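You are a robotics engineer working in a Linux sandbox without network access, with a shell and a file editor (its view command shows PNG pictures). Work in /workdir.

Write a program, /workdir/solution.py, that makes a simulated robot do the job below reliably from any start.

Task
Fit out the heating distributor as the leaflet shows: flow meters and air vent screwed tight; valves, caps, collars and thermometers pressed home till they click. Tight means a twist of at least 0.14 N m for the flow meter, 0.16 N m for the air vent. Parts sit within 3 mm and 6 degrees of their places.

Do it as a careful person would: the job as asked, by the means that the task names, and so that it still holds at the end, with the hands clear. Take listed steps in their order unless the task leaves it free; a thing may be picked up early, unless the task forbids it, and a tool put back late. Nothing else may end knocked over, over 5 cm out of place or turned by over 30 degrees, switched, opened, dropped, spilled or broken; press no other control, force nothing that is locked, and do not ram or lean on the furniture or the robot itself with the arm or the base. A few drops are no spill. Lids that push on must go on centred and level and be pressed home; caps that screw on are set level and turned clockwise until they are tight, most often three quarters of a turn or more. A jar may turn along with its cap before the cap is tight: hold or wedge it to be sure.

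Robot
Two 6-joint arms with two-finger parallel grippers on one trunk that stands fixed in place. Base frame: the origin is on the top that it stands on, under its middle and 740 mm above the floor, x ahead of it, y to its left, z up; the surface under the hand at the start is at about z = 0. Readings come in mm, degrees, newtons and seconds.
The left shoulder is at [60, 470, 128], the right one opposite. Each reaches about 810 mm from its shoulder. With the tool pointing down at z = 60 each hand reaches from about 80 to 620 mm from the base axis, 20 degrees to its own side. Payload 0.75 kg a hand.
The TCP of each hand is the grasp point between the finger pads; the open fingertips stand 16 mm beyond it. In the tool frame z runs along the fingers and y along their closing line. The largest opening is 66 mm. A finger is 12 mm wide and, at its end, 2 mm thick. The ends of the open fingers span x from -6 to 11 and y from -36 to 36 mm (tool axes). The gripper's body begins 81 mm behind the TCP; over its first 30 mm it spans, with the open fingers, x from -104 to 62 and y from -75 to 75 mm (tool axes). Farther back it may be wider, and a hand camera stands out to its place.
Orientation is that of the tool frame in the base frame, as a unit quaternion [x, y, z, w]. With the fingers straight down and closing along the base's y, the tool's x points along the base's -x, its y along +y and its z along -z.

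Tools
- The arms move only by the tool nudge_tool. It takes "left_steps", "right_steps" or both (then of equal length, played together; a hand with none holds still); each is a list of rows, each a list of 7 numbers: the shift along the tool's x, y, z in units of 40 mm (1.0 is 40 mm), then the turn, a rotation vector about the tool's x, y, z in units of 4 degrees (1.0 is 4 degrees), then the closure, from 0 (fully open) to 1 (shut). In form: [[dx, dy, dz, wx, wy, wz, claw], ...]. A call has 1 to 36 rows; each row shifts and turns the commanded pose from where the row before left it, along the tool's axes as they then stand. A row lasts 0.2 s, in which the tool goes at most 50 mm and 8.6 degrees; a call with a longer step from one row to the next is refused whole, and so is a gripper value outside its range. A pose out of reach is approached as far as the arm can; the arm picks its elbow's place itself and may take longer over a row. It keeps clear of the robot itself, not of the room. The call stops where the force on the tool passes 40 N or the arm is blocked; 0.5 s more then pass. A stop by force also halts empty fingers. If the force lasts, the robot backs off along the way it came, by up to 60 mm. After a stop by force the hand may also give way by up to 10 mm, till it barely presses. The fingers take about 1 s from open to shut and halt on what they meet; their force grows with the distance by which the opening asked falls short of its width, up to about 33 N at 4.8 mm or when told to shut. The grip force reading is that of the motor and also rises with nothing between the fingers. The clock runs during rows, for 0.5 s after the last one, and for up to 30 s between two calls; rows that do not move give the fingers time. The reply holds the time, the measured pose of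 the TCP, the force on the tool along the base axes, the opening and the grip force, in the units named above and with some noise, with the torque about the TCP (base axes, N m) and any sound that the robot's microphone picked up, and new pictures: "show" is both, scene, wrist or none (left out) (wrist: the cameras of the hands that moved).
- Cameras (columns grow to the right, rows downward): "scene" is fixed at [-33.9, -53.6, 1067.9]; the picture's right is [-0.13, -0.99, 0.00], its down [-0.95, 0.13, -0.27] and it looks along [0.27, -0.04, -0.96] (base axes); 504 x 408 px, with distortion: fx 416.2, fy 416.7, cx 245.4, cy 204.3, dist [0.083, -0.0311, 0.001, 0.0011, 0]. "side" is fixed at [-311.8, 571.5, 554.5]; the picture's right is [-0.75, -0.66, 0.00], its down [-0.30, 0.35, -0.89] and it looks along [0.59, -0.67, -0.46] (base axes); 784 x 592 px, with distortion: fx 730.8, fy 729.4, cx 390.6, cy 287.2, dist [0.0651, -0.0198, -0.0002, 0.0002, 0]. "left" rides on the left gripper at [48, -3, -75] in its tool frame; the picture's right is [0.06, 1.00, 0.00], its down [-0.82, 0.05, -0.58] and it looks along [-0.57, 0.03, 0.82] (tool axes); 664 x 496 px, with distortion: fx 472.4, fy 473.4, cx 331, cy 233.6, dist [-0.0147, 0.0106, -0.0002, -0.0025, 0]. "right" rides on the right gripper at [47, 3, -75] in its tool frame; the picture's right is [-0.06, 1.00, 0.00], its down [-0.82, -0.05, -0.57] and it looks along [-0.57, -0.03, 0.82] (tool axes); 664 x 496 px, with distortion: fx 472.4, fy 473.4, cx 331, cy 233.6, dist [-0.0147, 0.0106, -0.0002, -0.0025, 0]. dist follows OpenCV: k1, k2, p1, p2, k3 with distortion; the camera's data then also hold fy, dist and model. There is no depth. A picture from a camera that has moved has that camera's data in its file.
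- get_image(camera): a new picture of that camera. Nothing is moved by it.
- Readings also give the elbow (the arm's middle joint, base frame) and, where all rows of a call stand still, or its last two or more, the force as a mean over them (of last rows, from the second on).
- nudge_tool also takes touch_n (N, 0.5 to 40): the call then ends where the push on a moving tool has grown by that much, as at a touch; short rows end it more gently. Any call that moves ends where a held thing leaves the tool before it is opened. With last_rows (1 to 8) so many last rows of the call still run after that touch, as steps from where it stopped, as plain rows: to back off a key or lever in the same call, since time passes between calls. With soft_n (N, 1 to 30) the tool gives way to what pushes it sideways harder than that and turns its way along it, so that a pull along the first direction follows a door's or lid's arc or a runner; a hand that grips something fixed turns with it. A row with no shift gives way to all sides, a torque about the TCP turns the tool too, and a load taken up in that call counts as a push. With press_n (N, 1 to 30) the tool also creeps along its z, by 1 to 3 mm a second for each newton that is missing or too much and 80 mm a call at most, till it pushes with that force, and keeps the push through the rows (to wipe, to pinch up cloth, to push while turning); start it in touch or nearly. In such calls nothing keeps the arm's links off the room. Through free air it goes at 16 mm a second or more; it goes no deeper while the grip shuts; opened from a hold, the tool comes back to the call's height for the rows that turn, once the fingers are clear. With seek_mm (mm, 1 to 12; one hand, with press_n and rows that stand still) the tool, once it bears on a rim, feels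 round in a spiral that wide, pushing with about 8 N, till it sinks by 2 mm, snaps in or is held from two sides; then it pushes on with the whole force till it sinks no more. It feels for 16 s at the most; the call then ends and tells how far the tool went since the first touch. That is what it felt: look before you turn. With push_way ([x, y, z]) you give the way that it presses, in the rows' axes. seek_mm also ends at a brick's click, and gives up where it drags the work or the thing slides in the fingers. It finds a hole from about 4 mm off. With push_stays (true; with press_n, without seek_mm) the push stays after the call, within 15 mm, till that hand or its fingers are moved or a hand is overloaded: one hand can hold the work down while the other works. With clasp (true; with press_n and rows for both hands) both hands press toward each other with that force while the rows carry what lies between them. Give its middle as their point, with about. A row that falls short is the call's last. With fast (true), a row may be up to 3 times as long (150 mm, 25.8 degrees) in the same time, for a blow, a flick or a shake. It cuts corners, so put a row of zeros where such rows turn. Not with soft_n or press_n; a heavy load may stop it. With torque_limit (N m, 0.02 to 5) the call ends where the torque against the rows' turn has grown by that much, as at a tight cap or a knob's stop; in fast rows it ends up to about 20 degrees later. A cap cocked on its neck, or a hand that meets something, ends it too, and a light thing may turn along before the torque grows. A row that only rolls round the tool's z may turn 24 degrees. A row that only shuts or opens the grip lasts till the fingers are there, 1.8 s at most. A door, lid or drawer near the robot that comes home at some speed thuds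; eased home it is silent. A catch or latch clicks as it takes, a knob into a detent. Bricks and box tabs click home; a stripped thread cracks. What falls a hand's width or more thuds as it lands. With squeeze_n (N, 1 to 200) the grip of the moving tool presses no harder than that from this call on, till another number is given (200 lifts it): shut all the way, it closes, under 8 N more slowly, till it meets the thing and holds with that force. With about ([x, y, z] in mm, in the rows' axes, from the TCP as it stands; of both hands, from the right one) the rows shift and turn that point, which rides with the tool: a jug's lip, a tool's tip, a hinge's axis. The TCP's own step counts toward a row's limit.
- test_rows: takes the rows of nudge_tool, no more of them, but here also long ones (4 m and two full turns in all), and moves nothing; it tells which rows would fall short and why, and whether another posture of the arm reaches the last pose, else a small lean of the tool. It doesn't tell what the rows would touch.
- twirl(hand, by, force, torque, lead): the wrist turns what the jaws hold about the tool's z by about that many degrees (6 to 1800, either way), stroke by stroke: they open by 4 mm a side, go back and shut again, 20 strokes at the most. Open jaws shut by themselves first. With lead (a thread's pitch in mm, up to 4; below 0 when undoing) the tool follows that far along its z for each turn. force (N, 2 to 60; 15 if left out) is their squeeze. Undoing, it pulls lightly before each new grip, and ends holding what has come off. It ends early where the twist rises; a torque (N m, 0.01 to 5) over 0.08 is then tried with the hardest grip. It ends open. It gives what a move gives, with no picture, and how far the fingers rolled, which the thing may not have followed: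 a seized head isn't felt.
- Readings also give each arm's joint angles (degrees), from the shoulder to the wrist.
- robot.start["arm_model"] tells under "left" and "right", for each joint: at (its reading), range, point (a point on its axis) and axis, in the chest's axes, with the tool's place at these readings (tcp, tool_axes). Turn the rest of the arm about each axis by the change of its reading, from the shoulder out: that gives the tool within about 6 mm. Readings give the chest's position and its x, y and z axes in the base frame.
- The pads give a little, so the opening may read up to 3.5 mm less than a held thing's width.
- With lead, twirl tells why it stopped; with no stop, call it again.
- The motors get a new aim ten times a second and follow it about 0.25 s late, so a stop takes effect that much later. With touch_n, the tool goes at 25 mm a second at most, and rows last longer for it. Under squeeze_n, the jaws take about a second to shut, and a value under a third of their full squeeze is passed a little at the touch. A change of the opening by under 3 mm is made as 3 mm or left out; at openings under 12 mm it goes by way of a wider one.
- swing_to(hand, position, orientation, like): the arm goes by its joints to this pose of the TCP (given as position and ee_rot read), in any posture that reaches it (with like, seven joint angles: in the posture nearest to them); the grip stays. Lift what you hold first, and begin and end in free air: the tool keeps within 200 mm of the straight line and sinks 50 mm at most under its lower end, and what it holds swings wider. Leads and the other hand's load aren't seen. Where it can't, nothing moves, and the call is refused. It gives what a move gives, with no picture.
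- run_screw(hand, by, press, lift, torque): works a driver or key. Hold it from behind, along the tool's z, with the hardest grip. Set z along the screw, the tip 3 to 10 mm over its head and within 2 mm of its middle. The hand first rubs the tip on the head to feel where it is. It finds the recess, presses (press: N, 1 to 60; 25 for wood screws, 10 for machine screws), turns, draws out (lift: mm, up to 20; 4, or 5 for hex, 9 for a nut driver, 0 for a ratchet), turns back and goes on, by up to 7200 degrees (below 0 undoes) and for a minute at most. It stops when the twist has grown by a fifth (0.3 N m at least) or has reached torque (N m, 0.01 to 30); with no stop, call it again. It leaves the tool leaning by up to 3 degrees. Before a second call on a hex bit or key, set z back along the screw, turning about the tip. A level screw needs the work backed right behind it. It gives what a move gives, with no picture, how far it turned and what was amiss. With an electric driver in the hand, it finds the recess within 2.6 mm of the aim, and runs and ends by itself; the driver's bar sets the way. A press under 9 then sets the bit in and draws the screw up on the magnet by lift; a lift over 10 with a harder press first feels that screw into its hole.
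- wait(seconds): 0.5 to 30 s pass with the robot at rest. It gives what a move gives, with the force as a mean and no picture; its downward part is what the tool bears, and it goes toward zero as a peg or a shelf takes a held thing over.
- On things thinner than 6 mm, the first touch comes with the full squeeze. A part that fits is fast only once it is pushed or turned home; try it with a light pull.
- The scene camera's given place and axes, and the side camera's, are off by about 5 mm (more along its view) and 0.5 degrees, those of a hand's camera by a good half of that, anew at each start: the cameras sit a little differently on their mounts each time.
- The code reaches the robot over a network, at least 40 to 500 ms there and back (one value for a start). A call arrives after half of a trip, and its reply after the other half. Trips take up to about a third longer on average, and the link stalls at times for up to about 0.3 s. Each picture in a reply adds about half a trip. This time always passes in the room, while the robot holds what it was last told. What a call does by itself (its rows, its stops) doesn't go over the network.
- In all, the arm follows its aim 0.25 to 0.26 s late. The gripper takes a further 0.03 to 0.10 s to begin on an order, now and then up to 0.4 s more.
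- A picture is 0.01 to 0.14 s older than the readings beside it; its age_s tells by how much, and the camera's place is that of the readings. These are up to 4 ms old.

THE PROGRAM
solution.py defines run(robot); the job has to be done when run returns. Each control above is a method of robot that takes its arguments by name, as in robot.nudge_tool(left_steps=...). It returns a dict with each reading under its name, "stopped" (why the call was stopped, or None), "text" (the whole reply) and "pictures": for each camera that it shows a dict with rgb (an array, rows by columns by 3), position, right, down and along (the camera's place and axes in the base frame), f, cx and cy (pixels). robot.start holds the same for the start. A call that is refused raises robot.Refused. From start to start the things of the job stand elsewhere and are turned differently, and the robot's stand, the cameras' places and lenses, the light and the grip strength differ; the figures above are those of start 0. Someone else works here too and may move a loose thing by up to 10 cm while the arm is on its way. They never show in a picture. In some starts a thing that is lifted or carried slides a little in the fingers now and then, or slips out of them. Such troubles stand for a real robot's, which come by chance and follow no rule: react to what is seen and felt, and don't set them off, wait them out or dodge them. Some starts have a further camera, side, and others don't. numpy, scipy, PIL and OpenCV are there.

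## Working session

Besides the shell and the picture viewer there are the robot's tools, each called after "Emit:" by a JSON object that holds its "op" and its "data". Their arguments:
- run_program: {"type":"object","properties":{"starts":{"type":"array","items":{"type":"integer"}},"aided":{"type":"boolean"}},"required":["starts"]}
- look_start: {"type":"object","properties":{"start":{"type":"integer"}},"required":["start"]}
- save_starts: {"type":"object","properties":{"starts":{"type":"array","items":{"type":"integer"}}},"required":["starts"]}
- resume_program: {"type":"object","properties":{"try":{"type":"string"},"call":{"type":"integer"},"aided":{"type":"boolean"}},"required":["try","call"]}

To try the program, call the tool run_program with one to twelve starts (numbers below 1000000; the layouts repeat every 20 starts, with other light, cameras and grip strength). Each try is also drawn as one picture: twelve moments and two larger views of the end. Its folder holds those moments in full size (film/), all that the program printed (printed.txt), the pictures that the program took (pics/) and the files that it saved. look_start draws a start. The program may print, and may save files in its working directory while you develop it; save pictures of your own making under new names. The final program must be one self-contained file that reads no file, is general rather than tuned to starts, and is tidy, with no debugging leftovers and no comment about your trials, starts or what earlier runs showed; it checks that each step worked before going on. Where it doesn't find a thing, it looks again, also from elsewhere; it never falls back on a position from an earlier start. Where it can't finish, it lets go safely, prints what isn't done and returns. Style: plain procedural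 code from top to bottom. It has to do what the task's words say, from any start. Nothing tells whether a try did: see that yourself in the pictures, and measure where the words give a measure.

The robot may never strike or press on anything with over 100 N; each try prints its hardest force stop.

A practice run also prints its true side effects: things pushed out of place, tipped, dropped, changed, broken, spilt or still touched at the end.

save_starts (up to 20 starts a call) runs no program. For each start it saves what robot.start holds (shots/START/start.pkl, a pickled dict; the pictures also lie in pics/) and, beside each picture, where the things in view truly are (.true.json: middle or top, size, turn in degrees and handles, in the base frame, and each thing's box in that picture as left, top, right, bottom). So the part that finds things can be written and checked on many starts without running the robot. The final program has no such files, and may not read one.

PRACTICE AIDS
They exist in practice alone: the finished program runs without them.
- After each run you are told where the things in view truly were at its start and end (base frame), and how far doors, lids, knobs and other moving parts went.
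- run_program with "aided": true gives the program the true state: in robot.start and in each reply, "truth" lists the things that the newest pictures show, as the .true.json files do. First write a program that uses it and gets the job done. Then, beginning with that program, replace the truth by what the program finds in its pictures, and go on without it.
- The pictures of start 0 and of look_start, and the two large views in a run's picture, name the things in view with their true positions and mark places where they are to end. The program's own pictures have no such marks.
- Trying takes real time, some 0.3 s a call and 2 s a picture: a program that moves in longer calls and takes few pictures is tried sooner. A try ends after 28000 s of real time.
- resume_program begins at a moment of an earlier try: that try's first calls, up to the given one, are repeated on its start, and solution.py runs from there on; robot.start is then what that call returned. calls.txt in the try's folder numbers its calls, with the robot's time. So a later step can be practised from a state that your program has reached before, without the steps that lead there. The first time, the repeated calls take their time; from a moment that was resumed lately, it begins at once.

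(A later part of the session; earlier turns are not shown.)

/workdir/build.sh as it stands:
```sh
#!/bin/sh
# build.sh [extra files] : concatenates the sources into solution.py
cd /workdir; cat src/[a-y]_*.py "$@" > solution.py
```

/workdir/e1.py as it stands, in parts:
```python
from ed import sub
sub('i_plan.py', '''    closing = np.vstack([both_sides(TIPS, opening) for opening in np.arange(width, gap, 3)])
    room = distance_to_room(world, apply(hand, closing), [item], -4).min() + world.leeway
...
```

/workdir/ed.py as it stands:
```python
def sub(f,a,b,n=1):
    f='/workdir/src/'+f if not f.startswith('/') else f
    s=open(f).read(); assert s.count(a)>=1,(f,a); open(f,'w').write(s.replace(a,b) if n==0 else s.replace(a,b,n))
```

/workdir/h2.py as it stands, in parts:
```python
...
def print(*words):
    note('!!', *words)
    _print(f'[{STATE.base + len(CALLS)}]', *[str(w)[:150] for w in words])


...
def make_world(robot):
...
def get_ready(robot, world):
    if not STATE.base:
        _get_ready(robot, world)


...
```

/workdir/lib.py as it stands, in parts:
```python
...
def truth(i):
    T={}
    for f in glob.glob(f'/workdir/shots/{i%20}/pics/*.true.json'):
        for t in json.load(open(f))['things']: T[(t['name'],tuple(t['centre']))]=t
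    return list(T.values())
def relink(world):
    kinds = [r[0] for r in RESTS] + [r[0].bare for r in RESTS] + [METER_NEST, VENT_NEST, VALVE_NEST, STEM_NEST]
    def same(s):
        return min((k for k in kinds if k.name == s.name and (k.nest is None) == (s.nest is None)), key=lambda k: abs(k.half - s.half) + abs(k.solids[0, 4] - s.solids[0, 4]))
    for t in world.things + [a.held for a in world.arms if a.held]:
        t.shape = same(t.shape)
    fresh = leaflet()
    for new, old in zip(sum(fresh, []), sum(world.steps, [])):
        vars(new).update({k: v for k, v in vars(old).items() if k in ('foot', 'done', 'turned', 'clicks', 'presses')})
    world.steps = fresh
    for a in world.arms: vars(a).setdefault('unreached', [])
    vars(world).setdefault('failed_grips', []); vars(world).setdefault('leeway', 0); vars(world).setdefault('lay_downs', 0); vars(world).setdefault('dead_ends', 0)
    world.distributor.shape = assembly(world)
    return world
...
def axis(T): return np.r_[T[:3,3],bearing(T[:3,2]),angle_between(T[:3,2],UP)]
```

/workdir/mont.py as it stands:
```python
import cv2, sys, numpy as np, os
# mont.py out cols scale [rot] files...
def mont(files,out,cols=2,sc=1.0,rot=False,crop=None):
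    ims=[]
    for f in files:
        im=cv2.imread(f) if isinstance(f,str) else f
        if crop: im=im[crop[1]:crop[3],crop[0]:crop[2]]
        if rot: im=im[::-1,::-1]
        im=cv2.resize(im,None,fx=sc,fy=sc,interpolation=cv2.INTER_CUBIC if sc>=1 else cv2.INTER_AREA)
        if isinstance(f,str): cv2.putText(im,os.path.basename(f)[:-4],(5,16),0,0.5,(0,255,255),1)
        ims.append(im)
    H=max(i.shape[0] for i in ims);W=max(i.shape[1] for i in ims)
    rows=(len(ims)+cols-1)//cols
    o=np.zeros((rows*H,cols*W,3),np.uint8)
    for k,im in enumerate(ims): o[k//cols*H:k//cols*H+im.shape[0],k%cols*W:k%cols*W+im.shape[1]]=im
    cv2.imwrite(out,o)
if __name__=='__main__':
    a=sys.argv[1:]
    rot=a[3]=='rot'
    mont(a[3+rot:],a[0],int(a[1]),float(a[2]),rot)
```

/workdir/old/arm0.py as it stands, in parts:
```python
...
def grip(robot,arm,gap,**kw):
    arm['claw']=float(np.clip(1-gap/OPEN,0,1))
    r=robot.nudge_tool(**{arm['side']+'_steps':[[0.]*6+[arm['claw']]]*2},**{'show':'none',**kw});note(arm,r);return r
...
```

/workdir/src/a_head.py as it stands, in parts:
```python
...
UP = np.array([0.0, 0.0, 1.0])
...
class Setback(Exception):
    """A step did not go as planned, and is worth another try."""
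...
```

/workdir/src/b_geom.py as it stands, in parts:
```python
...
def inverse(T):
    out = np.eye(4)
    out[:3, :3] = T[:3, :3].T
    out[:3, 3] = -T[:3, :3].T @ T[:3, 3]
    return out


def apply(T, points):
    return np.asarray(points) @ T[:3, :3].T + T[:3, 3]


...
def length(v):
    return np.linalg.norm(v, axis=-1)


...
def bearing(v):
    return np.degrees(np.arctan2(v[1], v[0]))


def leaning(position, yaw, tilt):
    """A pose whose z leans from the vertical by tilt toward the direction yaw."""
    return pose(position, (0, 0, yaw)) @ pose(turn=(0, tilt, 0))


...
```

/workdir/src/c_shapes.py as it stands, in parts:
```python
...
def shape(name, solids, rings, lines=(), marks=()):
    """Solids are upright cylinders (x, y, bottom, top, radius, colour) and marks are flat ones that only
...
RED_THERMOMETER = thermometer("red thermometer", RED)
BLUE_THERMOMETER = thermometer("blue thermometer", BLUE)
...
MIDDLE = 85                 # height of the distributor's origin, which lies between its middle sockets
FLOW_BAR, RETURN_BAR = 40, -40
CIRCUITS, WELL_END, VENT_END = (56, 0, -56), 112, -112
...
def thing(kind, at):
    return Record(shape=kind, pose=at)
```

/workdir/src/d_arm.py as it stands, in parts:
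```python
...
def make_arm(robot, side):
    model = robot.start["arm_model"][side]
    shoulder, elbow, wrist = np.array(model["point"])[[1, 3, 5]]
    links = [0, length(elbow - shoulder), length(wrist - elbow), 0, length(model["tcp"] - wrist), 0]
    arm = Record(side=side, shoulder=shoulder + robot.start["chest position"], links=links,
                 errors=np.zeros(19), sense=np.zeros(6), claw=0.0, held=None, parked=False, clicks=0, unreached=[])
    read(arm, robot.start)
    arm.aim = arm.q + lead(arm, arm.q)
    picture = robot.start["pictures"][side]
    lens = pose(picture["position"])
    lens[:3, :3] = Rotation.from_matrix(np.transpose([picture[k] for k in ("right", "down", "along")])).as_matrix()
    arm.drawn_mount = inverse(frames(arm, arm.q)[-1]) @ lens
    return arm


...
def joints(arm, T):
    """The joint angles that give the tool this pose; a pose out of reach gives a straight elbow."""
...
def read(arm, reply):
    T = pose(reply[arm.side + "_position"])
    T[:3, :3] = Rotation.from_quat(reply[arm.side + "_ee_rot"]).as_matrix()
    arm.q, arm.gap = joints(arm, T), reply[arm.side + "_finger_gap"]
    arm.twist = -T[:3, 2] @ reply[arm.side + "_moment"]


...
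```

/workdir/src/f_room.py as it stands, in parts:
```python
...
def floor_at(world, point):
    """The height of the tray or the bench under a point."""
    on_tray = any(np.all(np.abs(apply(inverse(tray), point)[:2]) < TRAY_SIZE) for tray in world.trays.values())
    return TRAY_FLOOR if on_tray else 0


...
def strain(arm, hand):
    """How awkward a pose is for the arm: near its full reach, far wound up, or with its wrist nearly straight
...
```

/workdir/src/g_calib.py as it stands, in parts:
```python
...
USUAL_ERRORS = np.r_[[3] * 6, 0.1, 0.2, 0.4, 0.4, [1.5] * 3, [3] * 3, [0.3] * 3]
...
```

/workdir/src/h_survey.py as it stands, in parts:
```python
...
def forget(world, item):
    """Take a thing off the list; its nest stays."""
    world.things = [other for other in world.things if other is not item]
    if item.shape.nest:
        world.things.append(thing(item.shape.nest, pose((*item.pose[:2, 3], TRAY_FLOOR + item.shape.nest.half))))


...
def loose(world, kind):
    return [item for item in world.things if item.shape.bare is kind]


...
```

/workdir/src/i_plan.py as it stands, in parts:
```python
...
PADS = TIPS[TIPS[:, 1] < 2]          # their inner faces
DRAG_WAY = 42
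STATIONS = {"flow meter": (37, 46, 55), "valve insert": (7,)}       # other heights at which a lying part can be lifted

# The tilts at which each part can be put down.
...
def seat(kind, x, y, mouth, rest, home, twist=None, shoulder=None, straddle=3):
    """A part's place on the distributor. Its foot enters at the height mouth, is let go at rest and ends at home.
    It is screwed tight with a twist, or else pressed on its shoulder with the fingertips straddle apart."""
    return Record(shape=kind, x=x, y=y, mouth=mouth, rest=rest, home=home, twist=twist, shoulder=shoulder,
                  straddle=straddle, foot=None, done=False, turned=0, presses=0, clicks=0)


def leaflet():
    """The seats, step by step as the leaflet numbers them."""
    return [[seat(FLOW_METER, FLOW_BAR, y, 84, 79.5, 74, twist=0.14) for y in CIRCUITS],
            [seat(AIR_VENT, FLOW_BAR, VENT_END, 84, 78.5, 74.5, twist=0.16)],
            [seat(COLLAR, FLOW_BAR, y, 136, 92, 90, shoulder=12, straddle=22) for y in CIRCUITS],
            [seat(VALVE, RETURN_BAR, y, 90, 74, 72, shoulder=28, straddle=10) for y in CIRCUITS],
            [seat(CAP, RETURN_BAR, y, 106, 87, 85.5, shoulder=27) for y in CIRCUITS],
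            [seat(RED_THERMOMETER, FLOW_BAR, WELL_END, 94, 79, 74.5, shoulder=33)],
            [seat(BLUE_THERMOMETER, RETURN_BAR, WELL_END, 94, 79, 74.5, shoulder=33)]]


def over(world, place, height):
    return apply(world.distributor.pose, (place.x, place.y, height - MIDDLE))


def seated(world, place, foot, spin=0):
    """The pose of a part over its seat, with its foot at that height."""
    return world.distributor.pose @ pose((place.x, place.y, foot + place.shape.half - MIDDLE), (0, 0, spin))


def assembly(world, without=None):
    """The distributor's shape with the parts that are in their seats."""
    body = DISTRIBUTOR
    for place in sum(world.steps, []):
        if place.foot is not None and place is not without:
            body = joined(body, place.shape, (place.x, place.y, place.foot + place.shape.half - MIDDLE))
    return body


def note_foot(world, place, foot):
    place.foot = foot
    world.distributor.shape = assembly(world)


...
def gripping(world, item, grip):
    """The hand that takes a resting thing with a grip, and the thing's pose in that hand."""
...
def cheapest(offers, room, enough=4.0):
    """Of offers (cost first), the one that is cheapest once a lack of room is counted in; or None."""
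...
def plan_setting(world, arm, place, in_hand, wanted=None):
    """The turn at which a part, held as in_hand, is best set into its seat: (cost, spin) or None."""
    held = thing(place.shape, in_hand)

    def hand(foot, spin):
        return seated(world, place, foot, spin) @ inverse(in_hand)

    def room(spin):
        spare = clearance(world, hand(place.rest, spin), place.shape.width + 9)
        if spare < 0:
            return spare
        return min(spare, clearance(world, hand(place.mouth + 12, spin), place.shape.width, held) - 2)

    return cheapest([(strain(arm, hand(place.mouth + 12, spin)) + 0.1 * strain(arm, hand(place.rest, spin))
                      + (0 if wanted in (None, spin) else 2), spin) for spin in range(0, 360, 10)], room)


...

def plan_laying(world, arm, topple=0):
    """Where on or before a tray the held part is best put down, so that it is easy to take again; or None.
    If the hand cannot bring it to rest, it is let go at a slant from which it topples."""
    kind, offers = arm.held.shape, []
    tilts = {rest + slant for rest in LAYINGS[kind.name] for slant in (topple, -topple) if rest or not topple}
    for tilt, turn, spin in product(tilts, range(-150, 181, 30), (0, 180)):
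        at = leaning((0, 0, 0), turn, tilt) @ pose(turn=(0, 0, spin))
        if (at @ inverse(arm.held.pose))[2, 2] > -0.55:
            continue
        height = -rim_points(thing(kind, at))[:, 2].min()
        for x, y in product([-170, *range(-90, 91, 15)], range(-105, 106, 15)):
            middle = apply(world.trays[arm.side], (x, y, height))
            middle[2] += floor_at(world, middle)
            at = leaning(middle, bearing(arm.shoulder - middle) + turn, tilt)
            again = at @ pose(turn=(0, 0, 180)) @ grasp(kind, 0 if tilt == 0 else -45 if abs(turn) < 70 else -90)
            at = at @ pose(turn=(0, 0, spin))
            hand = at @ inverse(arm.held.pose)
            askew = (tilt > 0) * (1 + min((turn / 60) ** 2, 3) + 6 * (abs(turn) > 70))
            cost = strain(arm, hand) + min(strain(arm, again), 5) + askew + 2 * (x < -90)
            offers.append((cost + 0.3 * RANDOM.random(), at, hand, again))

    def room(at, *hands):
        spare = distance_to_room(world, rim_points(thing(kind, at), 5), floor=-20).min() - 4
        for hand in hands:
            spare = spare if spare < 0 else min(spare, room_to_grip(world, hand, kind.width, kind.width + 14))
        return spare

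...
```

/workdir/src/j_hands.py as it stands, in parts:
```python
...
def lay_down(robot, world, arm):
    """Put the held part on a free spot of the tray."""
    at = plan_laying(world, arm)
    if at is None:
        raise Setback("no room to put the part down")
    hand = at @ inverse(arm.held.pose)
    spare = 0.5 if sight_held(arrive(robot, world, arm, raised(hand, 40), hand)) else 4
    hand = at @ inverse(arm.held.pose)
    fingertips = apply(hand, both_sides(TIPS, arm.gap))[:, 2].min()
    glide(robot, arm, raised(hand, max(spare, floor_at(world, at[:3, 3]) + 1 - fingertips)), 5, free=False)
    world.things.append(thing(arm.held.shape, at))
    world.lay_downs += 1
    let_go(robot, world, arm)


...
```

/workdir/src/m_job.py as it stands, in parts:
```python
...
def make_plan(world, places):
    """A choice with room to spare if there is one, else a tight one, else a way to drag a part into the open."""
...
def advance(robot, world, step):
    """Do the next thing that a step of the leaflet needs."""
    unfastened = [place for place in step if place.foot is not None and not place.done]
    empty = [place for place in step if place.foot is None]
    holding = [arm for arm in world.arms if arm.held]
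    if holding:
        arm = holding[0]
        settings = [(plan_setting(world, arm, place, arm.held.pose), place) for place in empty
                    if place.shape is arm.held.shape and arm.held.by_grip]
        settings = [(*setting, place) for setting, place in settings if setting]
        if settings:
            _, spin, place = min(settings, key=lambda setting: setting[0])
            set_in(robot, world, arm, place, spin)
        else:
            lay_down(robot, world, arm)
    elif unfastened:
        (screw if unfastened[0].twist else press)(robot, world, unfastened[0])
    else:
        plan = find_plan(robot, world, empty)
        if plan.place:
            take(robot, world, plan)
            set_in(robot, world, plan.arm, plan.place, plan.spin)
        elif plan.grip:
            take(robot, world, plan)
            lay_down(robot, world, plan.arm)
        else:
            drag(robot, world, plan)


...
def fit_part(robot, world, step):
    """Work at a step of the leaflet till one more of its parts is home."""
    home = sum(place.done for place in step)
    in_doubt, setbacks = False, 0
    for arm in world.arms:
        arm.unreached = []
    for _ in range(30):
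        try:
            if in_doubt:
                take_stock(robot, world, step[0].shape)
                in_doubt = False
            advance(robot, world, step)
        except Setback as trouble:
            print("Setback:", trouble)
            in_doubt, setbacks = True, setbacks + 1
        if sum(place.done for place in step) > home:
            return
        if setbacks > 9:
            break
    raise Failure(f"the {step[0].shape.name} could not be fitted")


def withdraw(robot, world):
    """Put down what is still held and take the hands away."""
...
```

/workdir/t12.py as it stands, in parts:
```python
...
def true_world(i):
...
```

View /workdir/runs/033_start73/film.png

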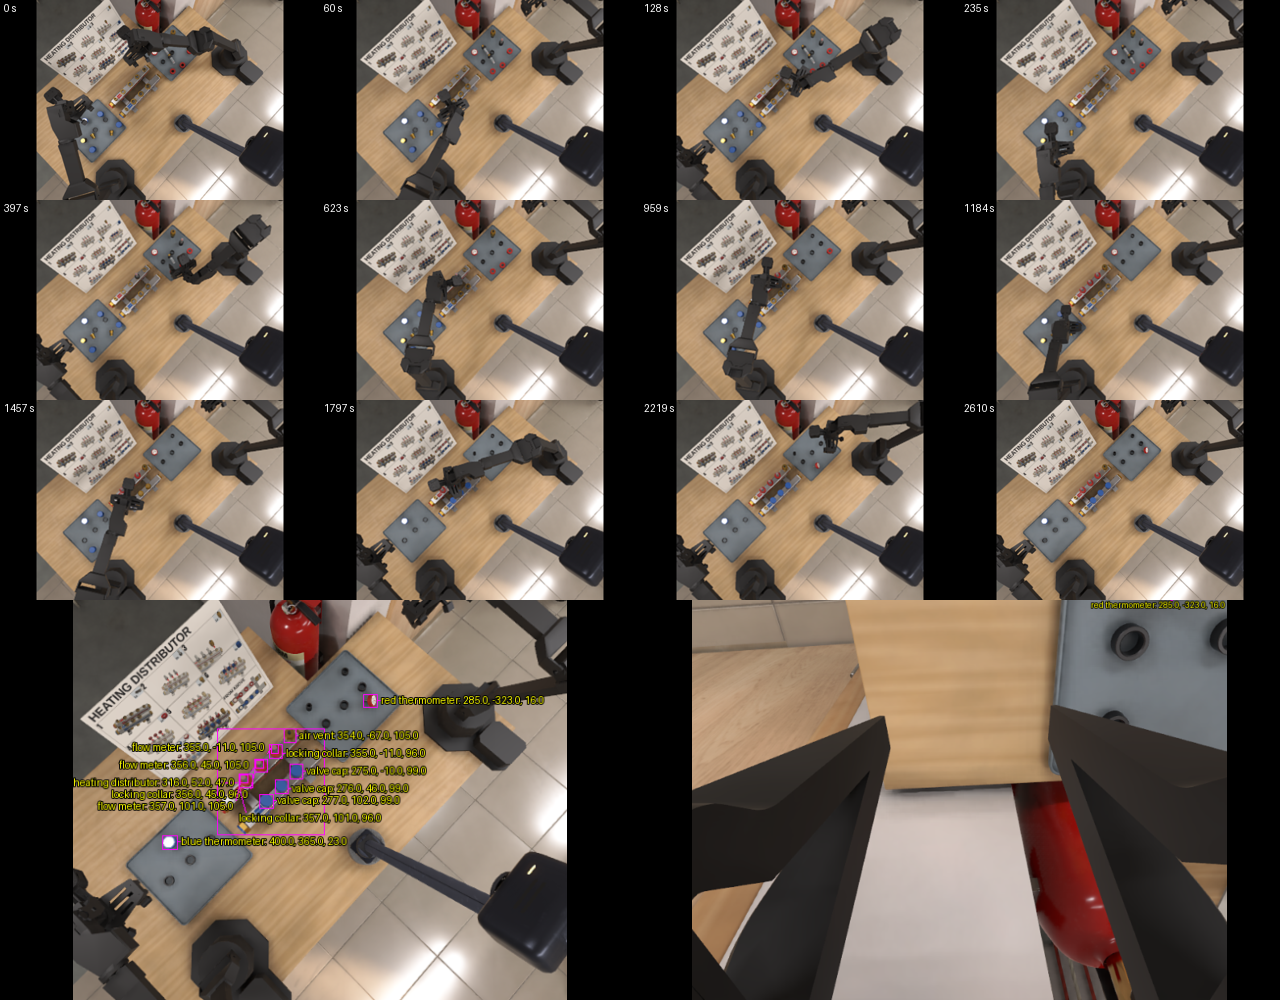

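```bash
cd /workdir && cat > t56.py <<'E'
import re,glob,collections,numpy as np
rows=[]
for f in sorted(glob.glob('runs/02[3-7]*/trace.txt')+glob.glob('runs/03*/trace.txt')):
    feet=[]
    for l in open(f):
        if 'sight_held' in l: feet=[]
        m=re.search(r'foot_of \[(\S+) (\S+) (\S+)\]',l)
        if m: feet.append(float(m[3]))
        m=re.search(r'is_down (.*) (True|False) foot .* q \[(.*?)\]',l)
        if m: rows.append((f.split('/')[1],m[1],m[2]=='True',[float(x) for x in m[3].split()],feet[:-2]))
for name in sorted({r[1] for r in rows}):
    out=[]
    for lo,hi in((0,35),(35,45),(45,55),(55,70),(70,180)):
        s=[r for r in rows if r[1]==name and lo<=r[3][2]<hi]
        out.append(f'{lo}-{hi}: {sum(not r[2] for r in s)}/{len(s)}')
    print(f'{name:18s}',' | '.join(out))
for r in rows:
    if r[3][2]<50: print(r[0],r[1],r[2],r[3][1:3],r[4])
E
python3 t56.py; python3 - <<'E'
import sys;sys.path.insert(0,'/workdir')
from lib import *
print([next(t['centre'][:2] for t in truth(i) if t['name'].startswith('heating')) for i in range(20)])
E
```

```text
air vent           0-35: 0/0 | 35-45: 0/0 | 45-55: 0/0 | 55-70: 0/0 | 70-180: 0/57
blue thermometer   0-35: 0/0 | 35-45: 0/0 | 45-55: 0/0 | 55-70: 0/0 | 70-180: 1/45
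cap                0-35: 0/0 | 35-45: 0/0 | 45-55: 3/6 | 55-70: 65/114 | 70-180: 8/101
collar             0-35: 0/0 | 35-45: 0/1 | 45-55: 2/6 | 55-70: 10/93 | 70-180: 12/71
flow meter         0-35: 0/0 | 35-45: 0/0 | 45-55: 0/21 | 55-70: 2/50 | 70-180: 3/102
red thermometer    0-35: 8/12 | 35-45: 0/4 | 45-55: 3/34 | 55-70: 0/7 | 70-180: 0/0
valve insert       0-35: 0/0 | 35-45: 0/0 | 45-55: 0/4 | 55-70: 0/31 | 70-180: 0/149
023_start20 valve insert True [48.0, 49.0] [96.1, 84.6, 78.1, 74.3]
023_start21 red thermometer True [60.0, 33.0] [95.0, 92.6, 88.0, 87.9, 84.8, 81.4, 85.0, 81.0]
023_start22 red thermometer True [51.0, 48.0] [95.3, 89.0, 84.5, 81.2, 81.1, 80.5, 80.1]
023_start24 red thermometer False [51.0, 46.0] [95.9, 89.2, 88.3, 87.0, 87.2, 86.9]
023_start27 red thermometer True [55.0, 36.0] [94.0, 90.4, 83.8, 83.9, 83.0, 80.4]
023_start29 collar True [51.0, 43.0] [137.7, 131.6, 128.6, 122.4, 118.8, 107.9, 101.8, 96.7, 93.1]
024_start27 red thermometer True [57.0, 34.0] [95.2, 86.3, 86.2, 80.7, 80.7, 80.3]
024_start28 red thermometer False [50.0, 47.0] [98.5, 95.1, 93.2, 87.0, 86.9, 85.7, 83.8, 84.8]
024_start33 flow meter True [51.0, 48.0] [89.2, 80.3]
024_start33 red thermometer False [59.0, 29.0] [98.1, 88.6, 88.3, 81.8, 81.9, 88.9, 83.0, 82.8, 81.2, 95.5, 92.1, 98.2]
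024_start33 red thermometer True [60.0, 33.0] [104.4, 89.0, 88.7, 85.2, 81.8, 81.6, 81.5]
024_start38 red thermometer True [51.0, 48.0] [98.2, 88.4, 87.1, 82.6, 82.3, 81.9, 81.1, 82.2, 81.1]
024_start39 red thermometer True [54.0, 43.0] [98.5, 87.5, 83.4, 81.6, 81.4, 80.7, 80.4]
025_start41 red thermometer True [59.0, 34.0] [98.3, 95.4, 89.4, 82.6, 81.9, 81.6, 81.6, 81.4, 81.1]
025_start42 flow meter True [49.0, 49.0] [86.0, 80.2]
025_start42 red thermometer True [51.0, 49.0] [98.6, 88.8, 86.4, 81.4, 81.3, 81.2, 81.1, 80.7, 80.4]
025_start44 red thermometer True [51.0, 46.0] [102.4, 90.0, 86.1, 81.9, 81.0, 80.5]
025_start47 red thermometer True [51.0, 45.0] [101.2, 88.8, 84.0, 80.5, 80.1]
025_start50 red thermometer True [50.0, 48.0] [103.1, 88.6, 85.9, 81.8, 80.6, 80.4]
033_start67 red thermometer True [56.0, 37.0] [93.9, 91.1, 87.7, 81.6, 81.4, 81.4, 81.4, 81.1, 80.9]
033_start68 red thermometer True [50.0, 47.0] [98.1, 87.4, 82.6, 82.0, 81.9, 81.7, 81.6, 80.7]
033_start70 red thermometer True [50.0, 47.0] [98.5, 87.7, 85.0, 80.9, 80.2]
033_start71 red thermometer True [53.0, 39.0] [102.5, 84.1, 80.5]
033_start73 flow meter True [52.0, 46.0] [88.2, 80.0]
033_start73 collar False [48.0, 45.0] [135.1, 135.4, 134.8, 135.5, 135.4]
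033_start73 red thermometer False [60.0, 30.0] [95.1, 94.9, 81.5, 81.4, 80.6, 83.9, 80.8, 86.9]
033_start73 red thermometer False [60.0, 30.0] [100.0, 92.4, 92.4, 93.3, 92.3]
033_start73 red thermometer False [59.0, 32.0] [99.9, 95.1, 92.9, 92.6]
033_start73 red thermometer False [59.0, 32.0] [94.5, 99.1, 92.9, 93.8]
033_start73 red thermometer False [59.0, 33.0] [94.5, 94.1, 93.7, 93.1]
033_start73 red thermometer False [60.0, 31.0] [101.9, 92.3, 94.0, 92.6]
033_start73 red thermometer False [59.0, 33.0] [93.9, 95.2, 93.3, 93.3, 93.5]
033_start75 red thermometer True [50.0, 49.0] [100.2, 89.7, 87.7, 87.4, 83.6, 80.8, 80.4]
[[290.0, -45.0], [309.0, 40.0], [316.0, 10.0], [301.0, -5.0], [298.0, 0.0], [320.0, 0.0], [293.0, -49.0], [320.0, 0.0], [300.0, -2.0], [320.0, 0.0], [292.0, -3.0], [320.0, 0.0], [316.0, -55.0], [315.0, 55.0], [294.0, -9.0], [306.0, 4.0], [300.0, 10.0], [306.0, -56.0], [309.0, 7.0], [290.0, 42.0]]
```

```bash
cd /workdir && cat >> t56.py <<'E'
print('----')
c=collections.Counter((r[0],r[1]) for r in rows if not r[2]);print(sorted(c.items(),key=lambda x:x[0]))
for r in rows:
    if r[1]=='blue thermometer' and r[0]>'025': print(r[0],r[2],r[3][1:3],r[4])
E
python3 t56.py | sed -n '/----/,$p' | cut -c1-2500; grep -h -B1 "sight_seated" runs/033*/trace.txt | grep "refit .*thermo" | cut -c1-150 | awk '{print $4,$8,$(NF-1)}' | tr '\n' ';'
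```

```text
----
[(('023_start23', 'cap'), 2), (('023_start23', 'collar'), 1), (('023_start24', 'red thermometer'), 1), (('023_start25', 'cap'), 1), (('023_start26', 'cap'), 40), (('023_start26', 'collar'), 1), (('023_start27', 'cap'), 2), (('023_start28', 'cap'), 28), (('023_start29', 'flow meter'), 1), (('023_start30', 'collar'), 2), (('024_start26', 'cap'), 2), (('024_start27', 'collar'), 1), (('024_start28', 'red thermometer'), 1), (('024_start29', 'cap'), 1), (('024_start32', 'blue thermometer'), 1), (('024_start33', 'red thermometer'), 1), (('024_start34', 'collar'), 1), (('025_start40', 'collar'), 2), (('025_start42', 'collar'), 1), (('025_start44', 'collar'), 2), (('025_start46', 'collar'), 1), (('025_start46', 'red thermometer'), 1), (('025_start48', 'collar'), 1), (('025_start48', 'flow meter'), 1), (('025_start49', 'collar'), 1), (('025_start50', 'collar'), 1), (('025_start51', 'collar'), 1), (('026_start54', 'flow meter'), 1), (('026_start56', 'flow meter'), 1), (('032_start102', 'collar'), 1), (('033_start67', 'collar'), 1), (('033_start68', 'collar'), 1), (('033_start71', 'collar'), 1), (('033_start73', 'collar'), 1), (('033_start73', 'red thermometer'), 7), (('033_start74', 'collar'), 1), (('033_start74', 'flow meter'), 1), (('033_start76', 'collar'), 1), (('033_start77', 'collar'), 1)]
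025_start40 True [18.0, 94.0] [97.5, 90.6, 85.6, 84.1, 81.5, 81.5, 81.2, 81.1]
025_start41 True [10.0, 103.0] [99.3, 88.7, 82.4, 80.6, 80.6, 80.4]
025_start42 True [14.0, 99.0] [99.8, 89.6, 85.3, 81.0, 79.8]
025_start43 True [14.0, 98.0] [100.5, 88.2, 84.4, 80.0]
025_start44 True [11.0, 104.0] [98.7, 89.3, 85.5, 81.6, 81.3, 80.8, 80.4]
025_start45 True [17.0, 94.0] [98.7, 89.8, 87.4, 83.7, 81.1, 81.0, 80.8]
025_start46 True [20.0, 93.0] [99.6, 88.6, 84.6, 81.7, 81.4, 81.0, 80.6]
025_start47 True [20.0, 92.0] [98.0, 88.8, 84.7, 80.9, 79.8]
025_start48 True [15.0, 99.0] [99.5, 89.4, 87.1, 83.1, 80.4]
025_start49 True [16.0, 96.0] [97.9, 89.4, 87.8, 84.3, 81.6, 81.4, 81.0]
025_start50 True [18.0, 95.0] [98.5, 95.9, 89.7, 88.3, 82.3, 81.8, 81.2, 81.0, 80.9, 80.6]
025_start51 True [21.0, 90.0] [99.0, 89.0, 85.3, 80.8, 80.6, 80.5, 80.4]
032_start102 True [17.0, 94.0] [98.6, 88.9, 85.6, 81.8, 80.6, 80.5]
033_start66 True [24.0, 85.0] [98.3, 89.6, 87.9, 83.7, 81.6, 81.4, 81.3]
033_start67 True [19.0, 92.0] [99.0, 89.0, 85.4, 82.2, 81.2, 81.1, 80.9]
033_start68 True [17.0, 94.0] [99.4, 88.5, 84.1, 80.2]
033_start69 True [19.0, 92.0] [98.4, 89.3, 85.4, 81.9, 81.6, 81.4, 81.2]
033_start70 True [18.0, 94.0] [99.2, 89.5, 85.9, 81.8, 81.0, 80.9, 80.7]
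033_start71 True [19.0, 92.0] [98.9, 89.4, 86.0, 81.8, 81.4, 81.2, 80.5]
033_start72 True [26.0, 81.0] [99.6, 89.7, 85.7, 81.4, 80.8, 80.7, 80.5]
033_start74 True [16.0, 94.0] [99.5, 89.0, 87.2, 82.8, 80.8, 80.7, 80.6]
033_start75 True [17.0, 94.0] [98.7, 89.1, 84.9, 81.3, 80.6, 80.3]
033_start76 True [18.0, 93.0] [98.3, 89.1, 85.5, 81.2, 79.7]
033_start77 True [27.0, 81.0] [100.0, 87.8, 83.5, 80.8, 80.5, 80.3]
red 96.2 96.0];red 95.2 94.0];blue 98.0 97.0];red 96.5 96.0];blue 97.9 97.0];red 96.0 97.0];red 93.4 92.0];blue 96.8 96.0];red 95.6 96.0];blue 97.1 96.0];red 96.1 96.0];blue 97.2 96.0];red 96.4 96.0];blue 97.2 96.0];red 96.4 96.0];blue 97.1 96.0];blue 93.2 92.0];red 95.9 96.0];blue 97.4 96.0];red 96.7 97.0];blue 97.1 96.0];red 96.7 97.0];blue 96.5 95.0];red 96.3 96.0];blue 96.8 96.0];
```

```bash
cd /workdir && cat > e2.py <<'E'
from ed import sub
sub('i_plan.py','''DRAG_WAY = 42
''','''DRAG_WAY = 42
REACH, SURE_REACH = 665, 615         # how far from its shoulder an arm sets parts: at first, and once it has failed
''')
sub('i_plan.py','''seat(RED_THERMOMETER, FLOW_BAR, WELL_END, 94, 79,''','''seat(RED_THERMOMETER, FLOW_BAR, WELL_END, 94, 80,''')
sub('i_plan.py','''seat(BLUE_THERMOMETER, RETURN_BAR, WELL_END, 94, 79,''','''seat(BLUE_THERMOMETER, RETURN_BAR, WELL_END, 94, 80,''')
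sub('i_plan.py','''def assembly(world, without=None):''','''def in_reach(world, arm, place):
    return length(over(world, place, MIDDLE) - arm.shoulder) < (SURE_REACH if arm.failed else REACH)


def assembly(world, without=None):''')
sub('i_plan.py','''    return cheapest([(strain(arm, hand(place.mouth + 12, spin)) + 0.1 * strain(arm, hand(place.rest, spin))
                      + (0 if wanted in (None, spin) else 2), spin) for spin in range(0, 360, 10)], room)
''','''    spins = range(0, 360, 10) if in_reach(world, arm, place) else ()
    return cheapest([(strain(arm, hand(place.mouth + 12, spin)) + 0.1 * strain(arm, hand(place.rest, spin))
                      + (0 if wanted in (None, spin) else 2), spin) for spin in spins], room)
''')
sub('i_plan.py','''def plan_laying(world, arm, topple=0):
    """Where on or before a tray the held part is best put down, so that it is easy to take again; or None.
    If the hand cannot bring it to rest, it is let go at a slant from which it topples."""
    kind, offers = arm.held.shape, []
''','''def laying_ground(world, arm):
    """The arm that is to take the held part again, and the spots where it may be put for that arm: on or before
    the tray, or before the distributor if only the other arm reaches its seats."""
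    empty = [place for place in sum(world.steps, []) if place.shape is arm.held.shape and place.foot is None]
    if any(in_reach(world, arm, place) for place in empty):
        spots = [(x, y, 0) for x, y in product([-170, *range(-90, 91, 15)], range(-105, 106, 15))]
        return arm, apply(world.trays[arm.side], spots)
    spots = [(x, y, 0) for x, y in product(range(140, 216, 15), range(-120, 121, 15))]
    return next(other for other in world.arms if other is not arm), np.array(spots, float)


def plan_laying(world, arm, topple=0):
    """Where the held part is best put down, so that it is easy to take again; or None.
    If the hand cannot bring it to rest, it is let go at a slant from which it topples."""
    kind, offers, (taker, spots) = arm.held.shape, [], laying_ground(world, arm)
''')
sub('i_plan.py','''        for x, y in product([-170, *range(-90, 91, 15)], range(-105, 106, 15)):
            middle = apply(world.trays[arm.side], (x, y, height))
            middle[2] += floor_at(world, middle)
            at = leaning(middle, bearing(arm.shoulder - middle) + turn, tilt)
''','''        for spot in spots:
            floor = floor_at(world, spot)
            at = leaning(spot + (floor + height) * UP, bearing(taker.shoulder - spot) + turn, tilt)
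''')
sub('i_plan.py','''min(strain(arm, again), 5) + askew + 2 * (x < -90)''','''min(strain(taker, again), 5) + askew + 2 * (floor == 0)''')
sub('j_hands.py','''    """Put the held part on a free spot of the tray."""''','''    """Put the held part on a free spot."""''')
sub('j_hands.py','''    lay_down(robot, world, arm)
    raise Setback(f"the {place.shape.name} did not go''','''    arm.failed = True
    lay_down(robot, world, arm)
    raise Setback(f"the {place.shape.name} did not go''')
sub('d_arm.py','''claw=0.0, held=None, parked=False, clicks=0, unreached=[])''','''claw=0.0, held=None, parked=False, clicks=0,
                 unreached=[], failed=False)''')
sub('m_job.py','''        arm.unreached = []
''','''        arm.unreached, arm.failed = [], False
''')
for f in('/workdir/lib.py','/workdir/h2.py'):
    s=open(f).read()
    s=s.replace("vars(a).setdefault('unreached', [])","vars(a).setdefault('unreached', []); vars(a).setdefault('failed', False)")
    open(f,'w').write(s)
E
PYTHONPATH=. python3 e2.py; awk 'length>120{print FILENAME": "FNR}' src/*.py
cat > t57.py <<'E'
# hand-over plans for the red thermometer
from t12 import *
for i in map(int,sys.argv[1:]):
    w=true_world(i%20);rng=np.random.default_rng(i)
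    for a in w.arms: a.errors=rng.normal(size=19)*USUAL_ERRORS*np.r_[[.7,.3,.3,1,1,1.5],[.6]*13]
    for st in w.steps[:5]:
        for t in loose(w,st[0].shape): forget(w,t)
        for p in st: note_foot(w,p,p.home)
    w.arms[1].failed=i>=100
    for n in range(4):
        t0=time.time();plan=make_plan(w,w.steps[5])
        print(i,f'{length(over(w,w.steps[5][0],MIDDLE)-w.arms[1].shoulder):.0f}',plan.arm.side,f'{plan.cost:.1f}',plan.grip.lean,plan.grip.spin,plan.place and plan.spin,f'{time.time()-t0:.1f}s')
        hand,in_hand=gripping(w,plan.item,plan.grip);print('    take',np.degrees(joints(plan.arm,hand)).round())
        if plan.place: print('    set ',np.degrees(joints(plan.arm,seated(w,plan.place,80,plan.spin)@inverse(in_hand))).round());break
        forget(w,plan.item);plan.arm.held=thing(RED_THERMOMETER,in_hand);at=plan_laying(w,plan.arm)
        print('    lay ',np.degrees(joints(plan.arm,at@inverse(in_hand))).round(),axis(at).round());plan.arm.held=None
        w.things.append(thing(RED_THERMOMETER,at));w.lay_downs+=1
E
python3 t57.py 13 1 19 33 2 102 103 105 104
```

```text
13 703 right 2.0 -45 180 None 1.1s
    take [ 56.00  26.00 111.00 -72.00  38.00 -67.00]
    lay  [ 78.00  34.00  88.00 -10.00  65.00 130.00] [185.00 -90.00  12.00 133.00  56.00]
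13 703 left 1.9 -45 180 190 2.0s
    take [-80.00  53.00  53.00   7.00  64.00 -35.00]
    set  [-66.00  20.00 101.00  53.00  60.00  74.00]
1 687 right 2.0 -45 255 None 1.2s
    take [ 25.00  25.00 113.00  75.00  34.00  67.00]
    lay  [ 78.00  34.00  88.00 -10.00  65.00 130.00] [185.00 -90.00  12.00 133.00  56.00]
1 687 left 1.9 -45 180 80 1.9s
    take [-80.00  53.00  54.00   7.00  64.00 -35.00]
    set  [-28.00  19.00 103.00 -55.00  55.00 -77.00]
19 681 right 1.9 -45 255 None 1.0s
    take [ 25.00  25.00 113.00  75.00  34.00  67.00]
    lay  [ 79.00  32.00  90.00 -13.00  60.00 103.00] [185.00 -75.00  12.00 163.00  56.00]
19 681 left 2.2 -45 180 80 2.6s
    take [-82.00  54.00  52.00  11.00  70.00 -68.00]
    set  [-29.00  18.00 104.00 -54.00  56.00 -76.00]
33 703 right 1.9 -45 180 None 0.9s
    take [ 56.00  26.00 111.00 -72.00  38.00 -67.00]
    lay  [ 78.00  38.00  80.00 -10.00  69.00 129.00] [185.00 -60.00  12.00 133.00  56.00]
33 703 left 2.0 -45 180 180 2.0s
    take [-80.00  47.00  64.00   7.00  59.00 -36.00]
    set  [-65.00  16.00 107.00  56.00  51.00  79.00]
2 663 right 3.2 35 345 80 1.2s
    take [ 49.00  23.00 108.00 -49.00  44.00  99.00]
    set  [ 60.00  55.00  38.00  13.00  54.00 -24.00]
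102 663 right 1.9 -45 255 None 1.1s
    take [ 16.00  23.00 117.00  73.00  39.00  62.00]
    lay  [ 78.00  36.00  84.00 -10.00  67.00 129.00] [185.00 -75.00  12.00 133.00  56.00]
102 663 left 2.0 -45 180 80 1.9s
    take [-80.00  50.00  59.00   7.00  62.00 -35.00]
    set  [-32.00  24.00  96.00 -54.00  55.00 -80.00]
103 643 right 1.9 -45 255 None 1.3s
    take [ 16.00  23.00 117.00  73.00  39.00  62.00]
    lay  [ 78.00  36.00  84.00 -10.00  67.00 129.00] [185.00 -75.00  12.00 133.00  56.00]
103 643 left 1.8 -45 180 70 2.2s
    take [-80.00  50.00  59.00   7.00  62.00 -35.00]
    set  [-34.00  25.00  95.00 -53.00  59.00 -78.00]
105 656 right 1.9 -45 255 None 1.1s
    take [ 16.00  23.00 117.00  73.00  39.00  62.00]
    lay  [ 77.00  44.00  70.00 -10.00  72.00 125.00] [200.00 -30.00  12.00 136.00  56.00]
105 656 left 1.5 -40 180 180 1.7s
    take [-78.00  40.00  78.00  12.00  50.00 -41.00]
    set  [-66.00  24.00  93.00  46.00  54.00  89.00]
104 645 right 1.9 -45 255 None 1.1s
    take [ 16.00  23.00 117.00  73.00  39.00  62.00]
    lay  [ 78.00  36.00  84.00 -10.00  67.00 129.00] [185.00 -75.00  12.00 133.00  56.00]
104 645 left 1.9 -45 180 70 2.2s
    take [-80.00  50.00  59.00   7.00  62.00 -35.00]
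    set  [-35.00  21.00 100.00 -54.00  55.00 -79.00]
```

```bash
cd /workdir && cat > x12.py <<'E'


def experiment(robot):
    global REACH
    REACH = SURE_REACH = 590
    world = make_world(robot)
    get_ready(robot, world)
    try:
        fit_part(robot, world, world.steps[5])
        print('red done')
    except Failure as trouble:
        print('Stopped', trouble)
    withdraw(robot, world)
E
./build.sh h2.py x12.py
```

```text
(no output)
```

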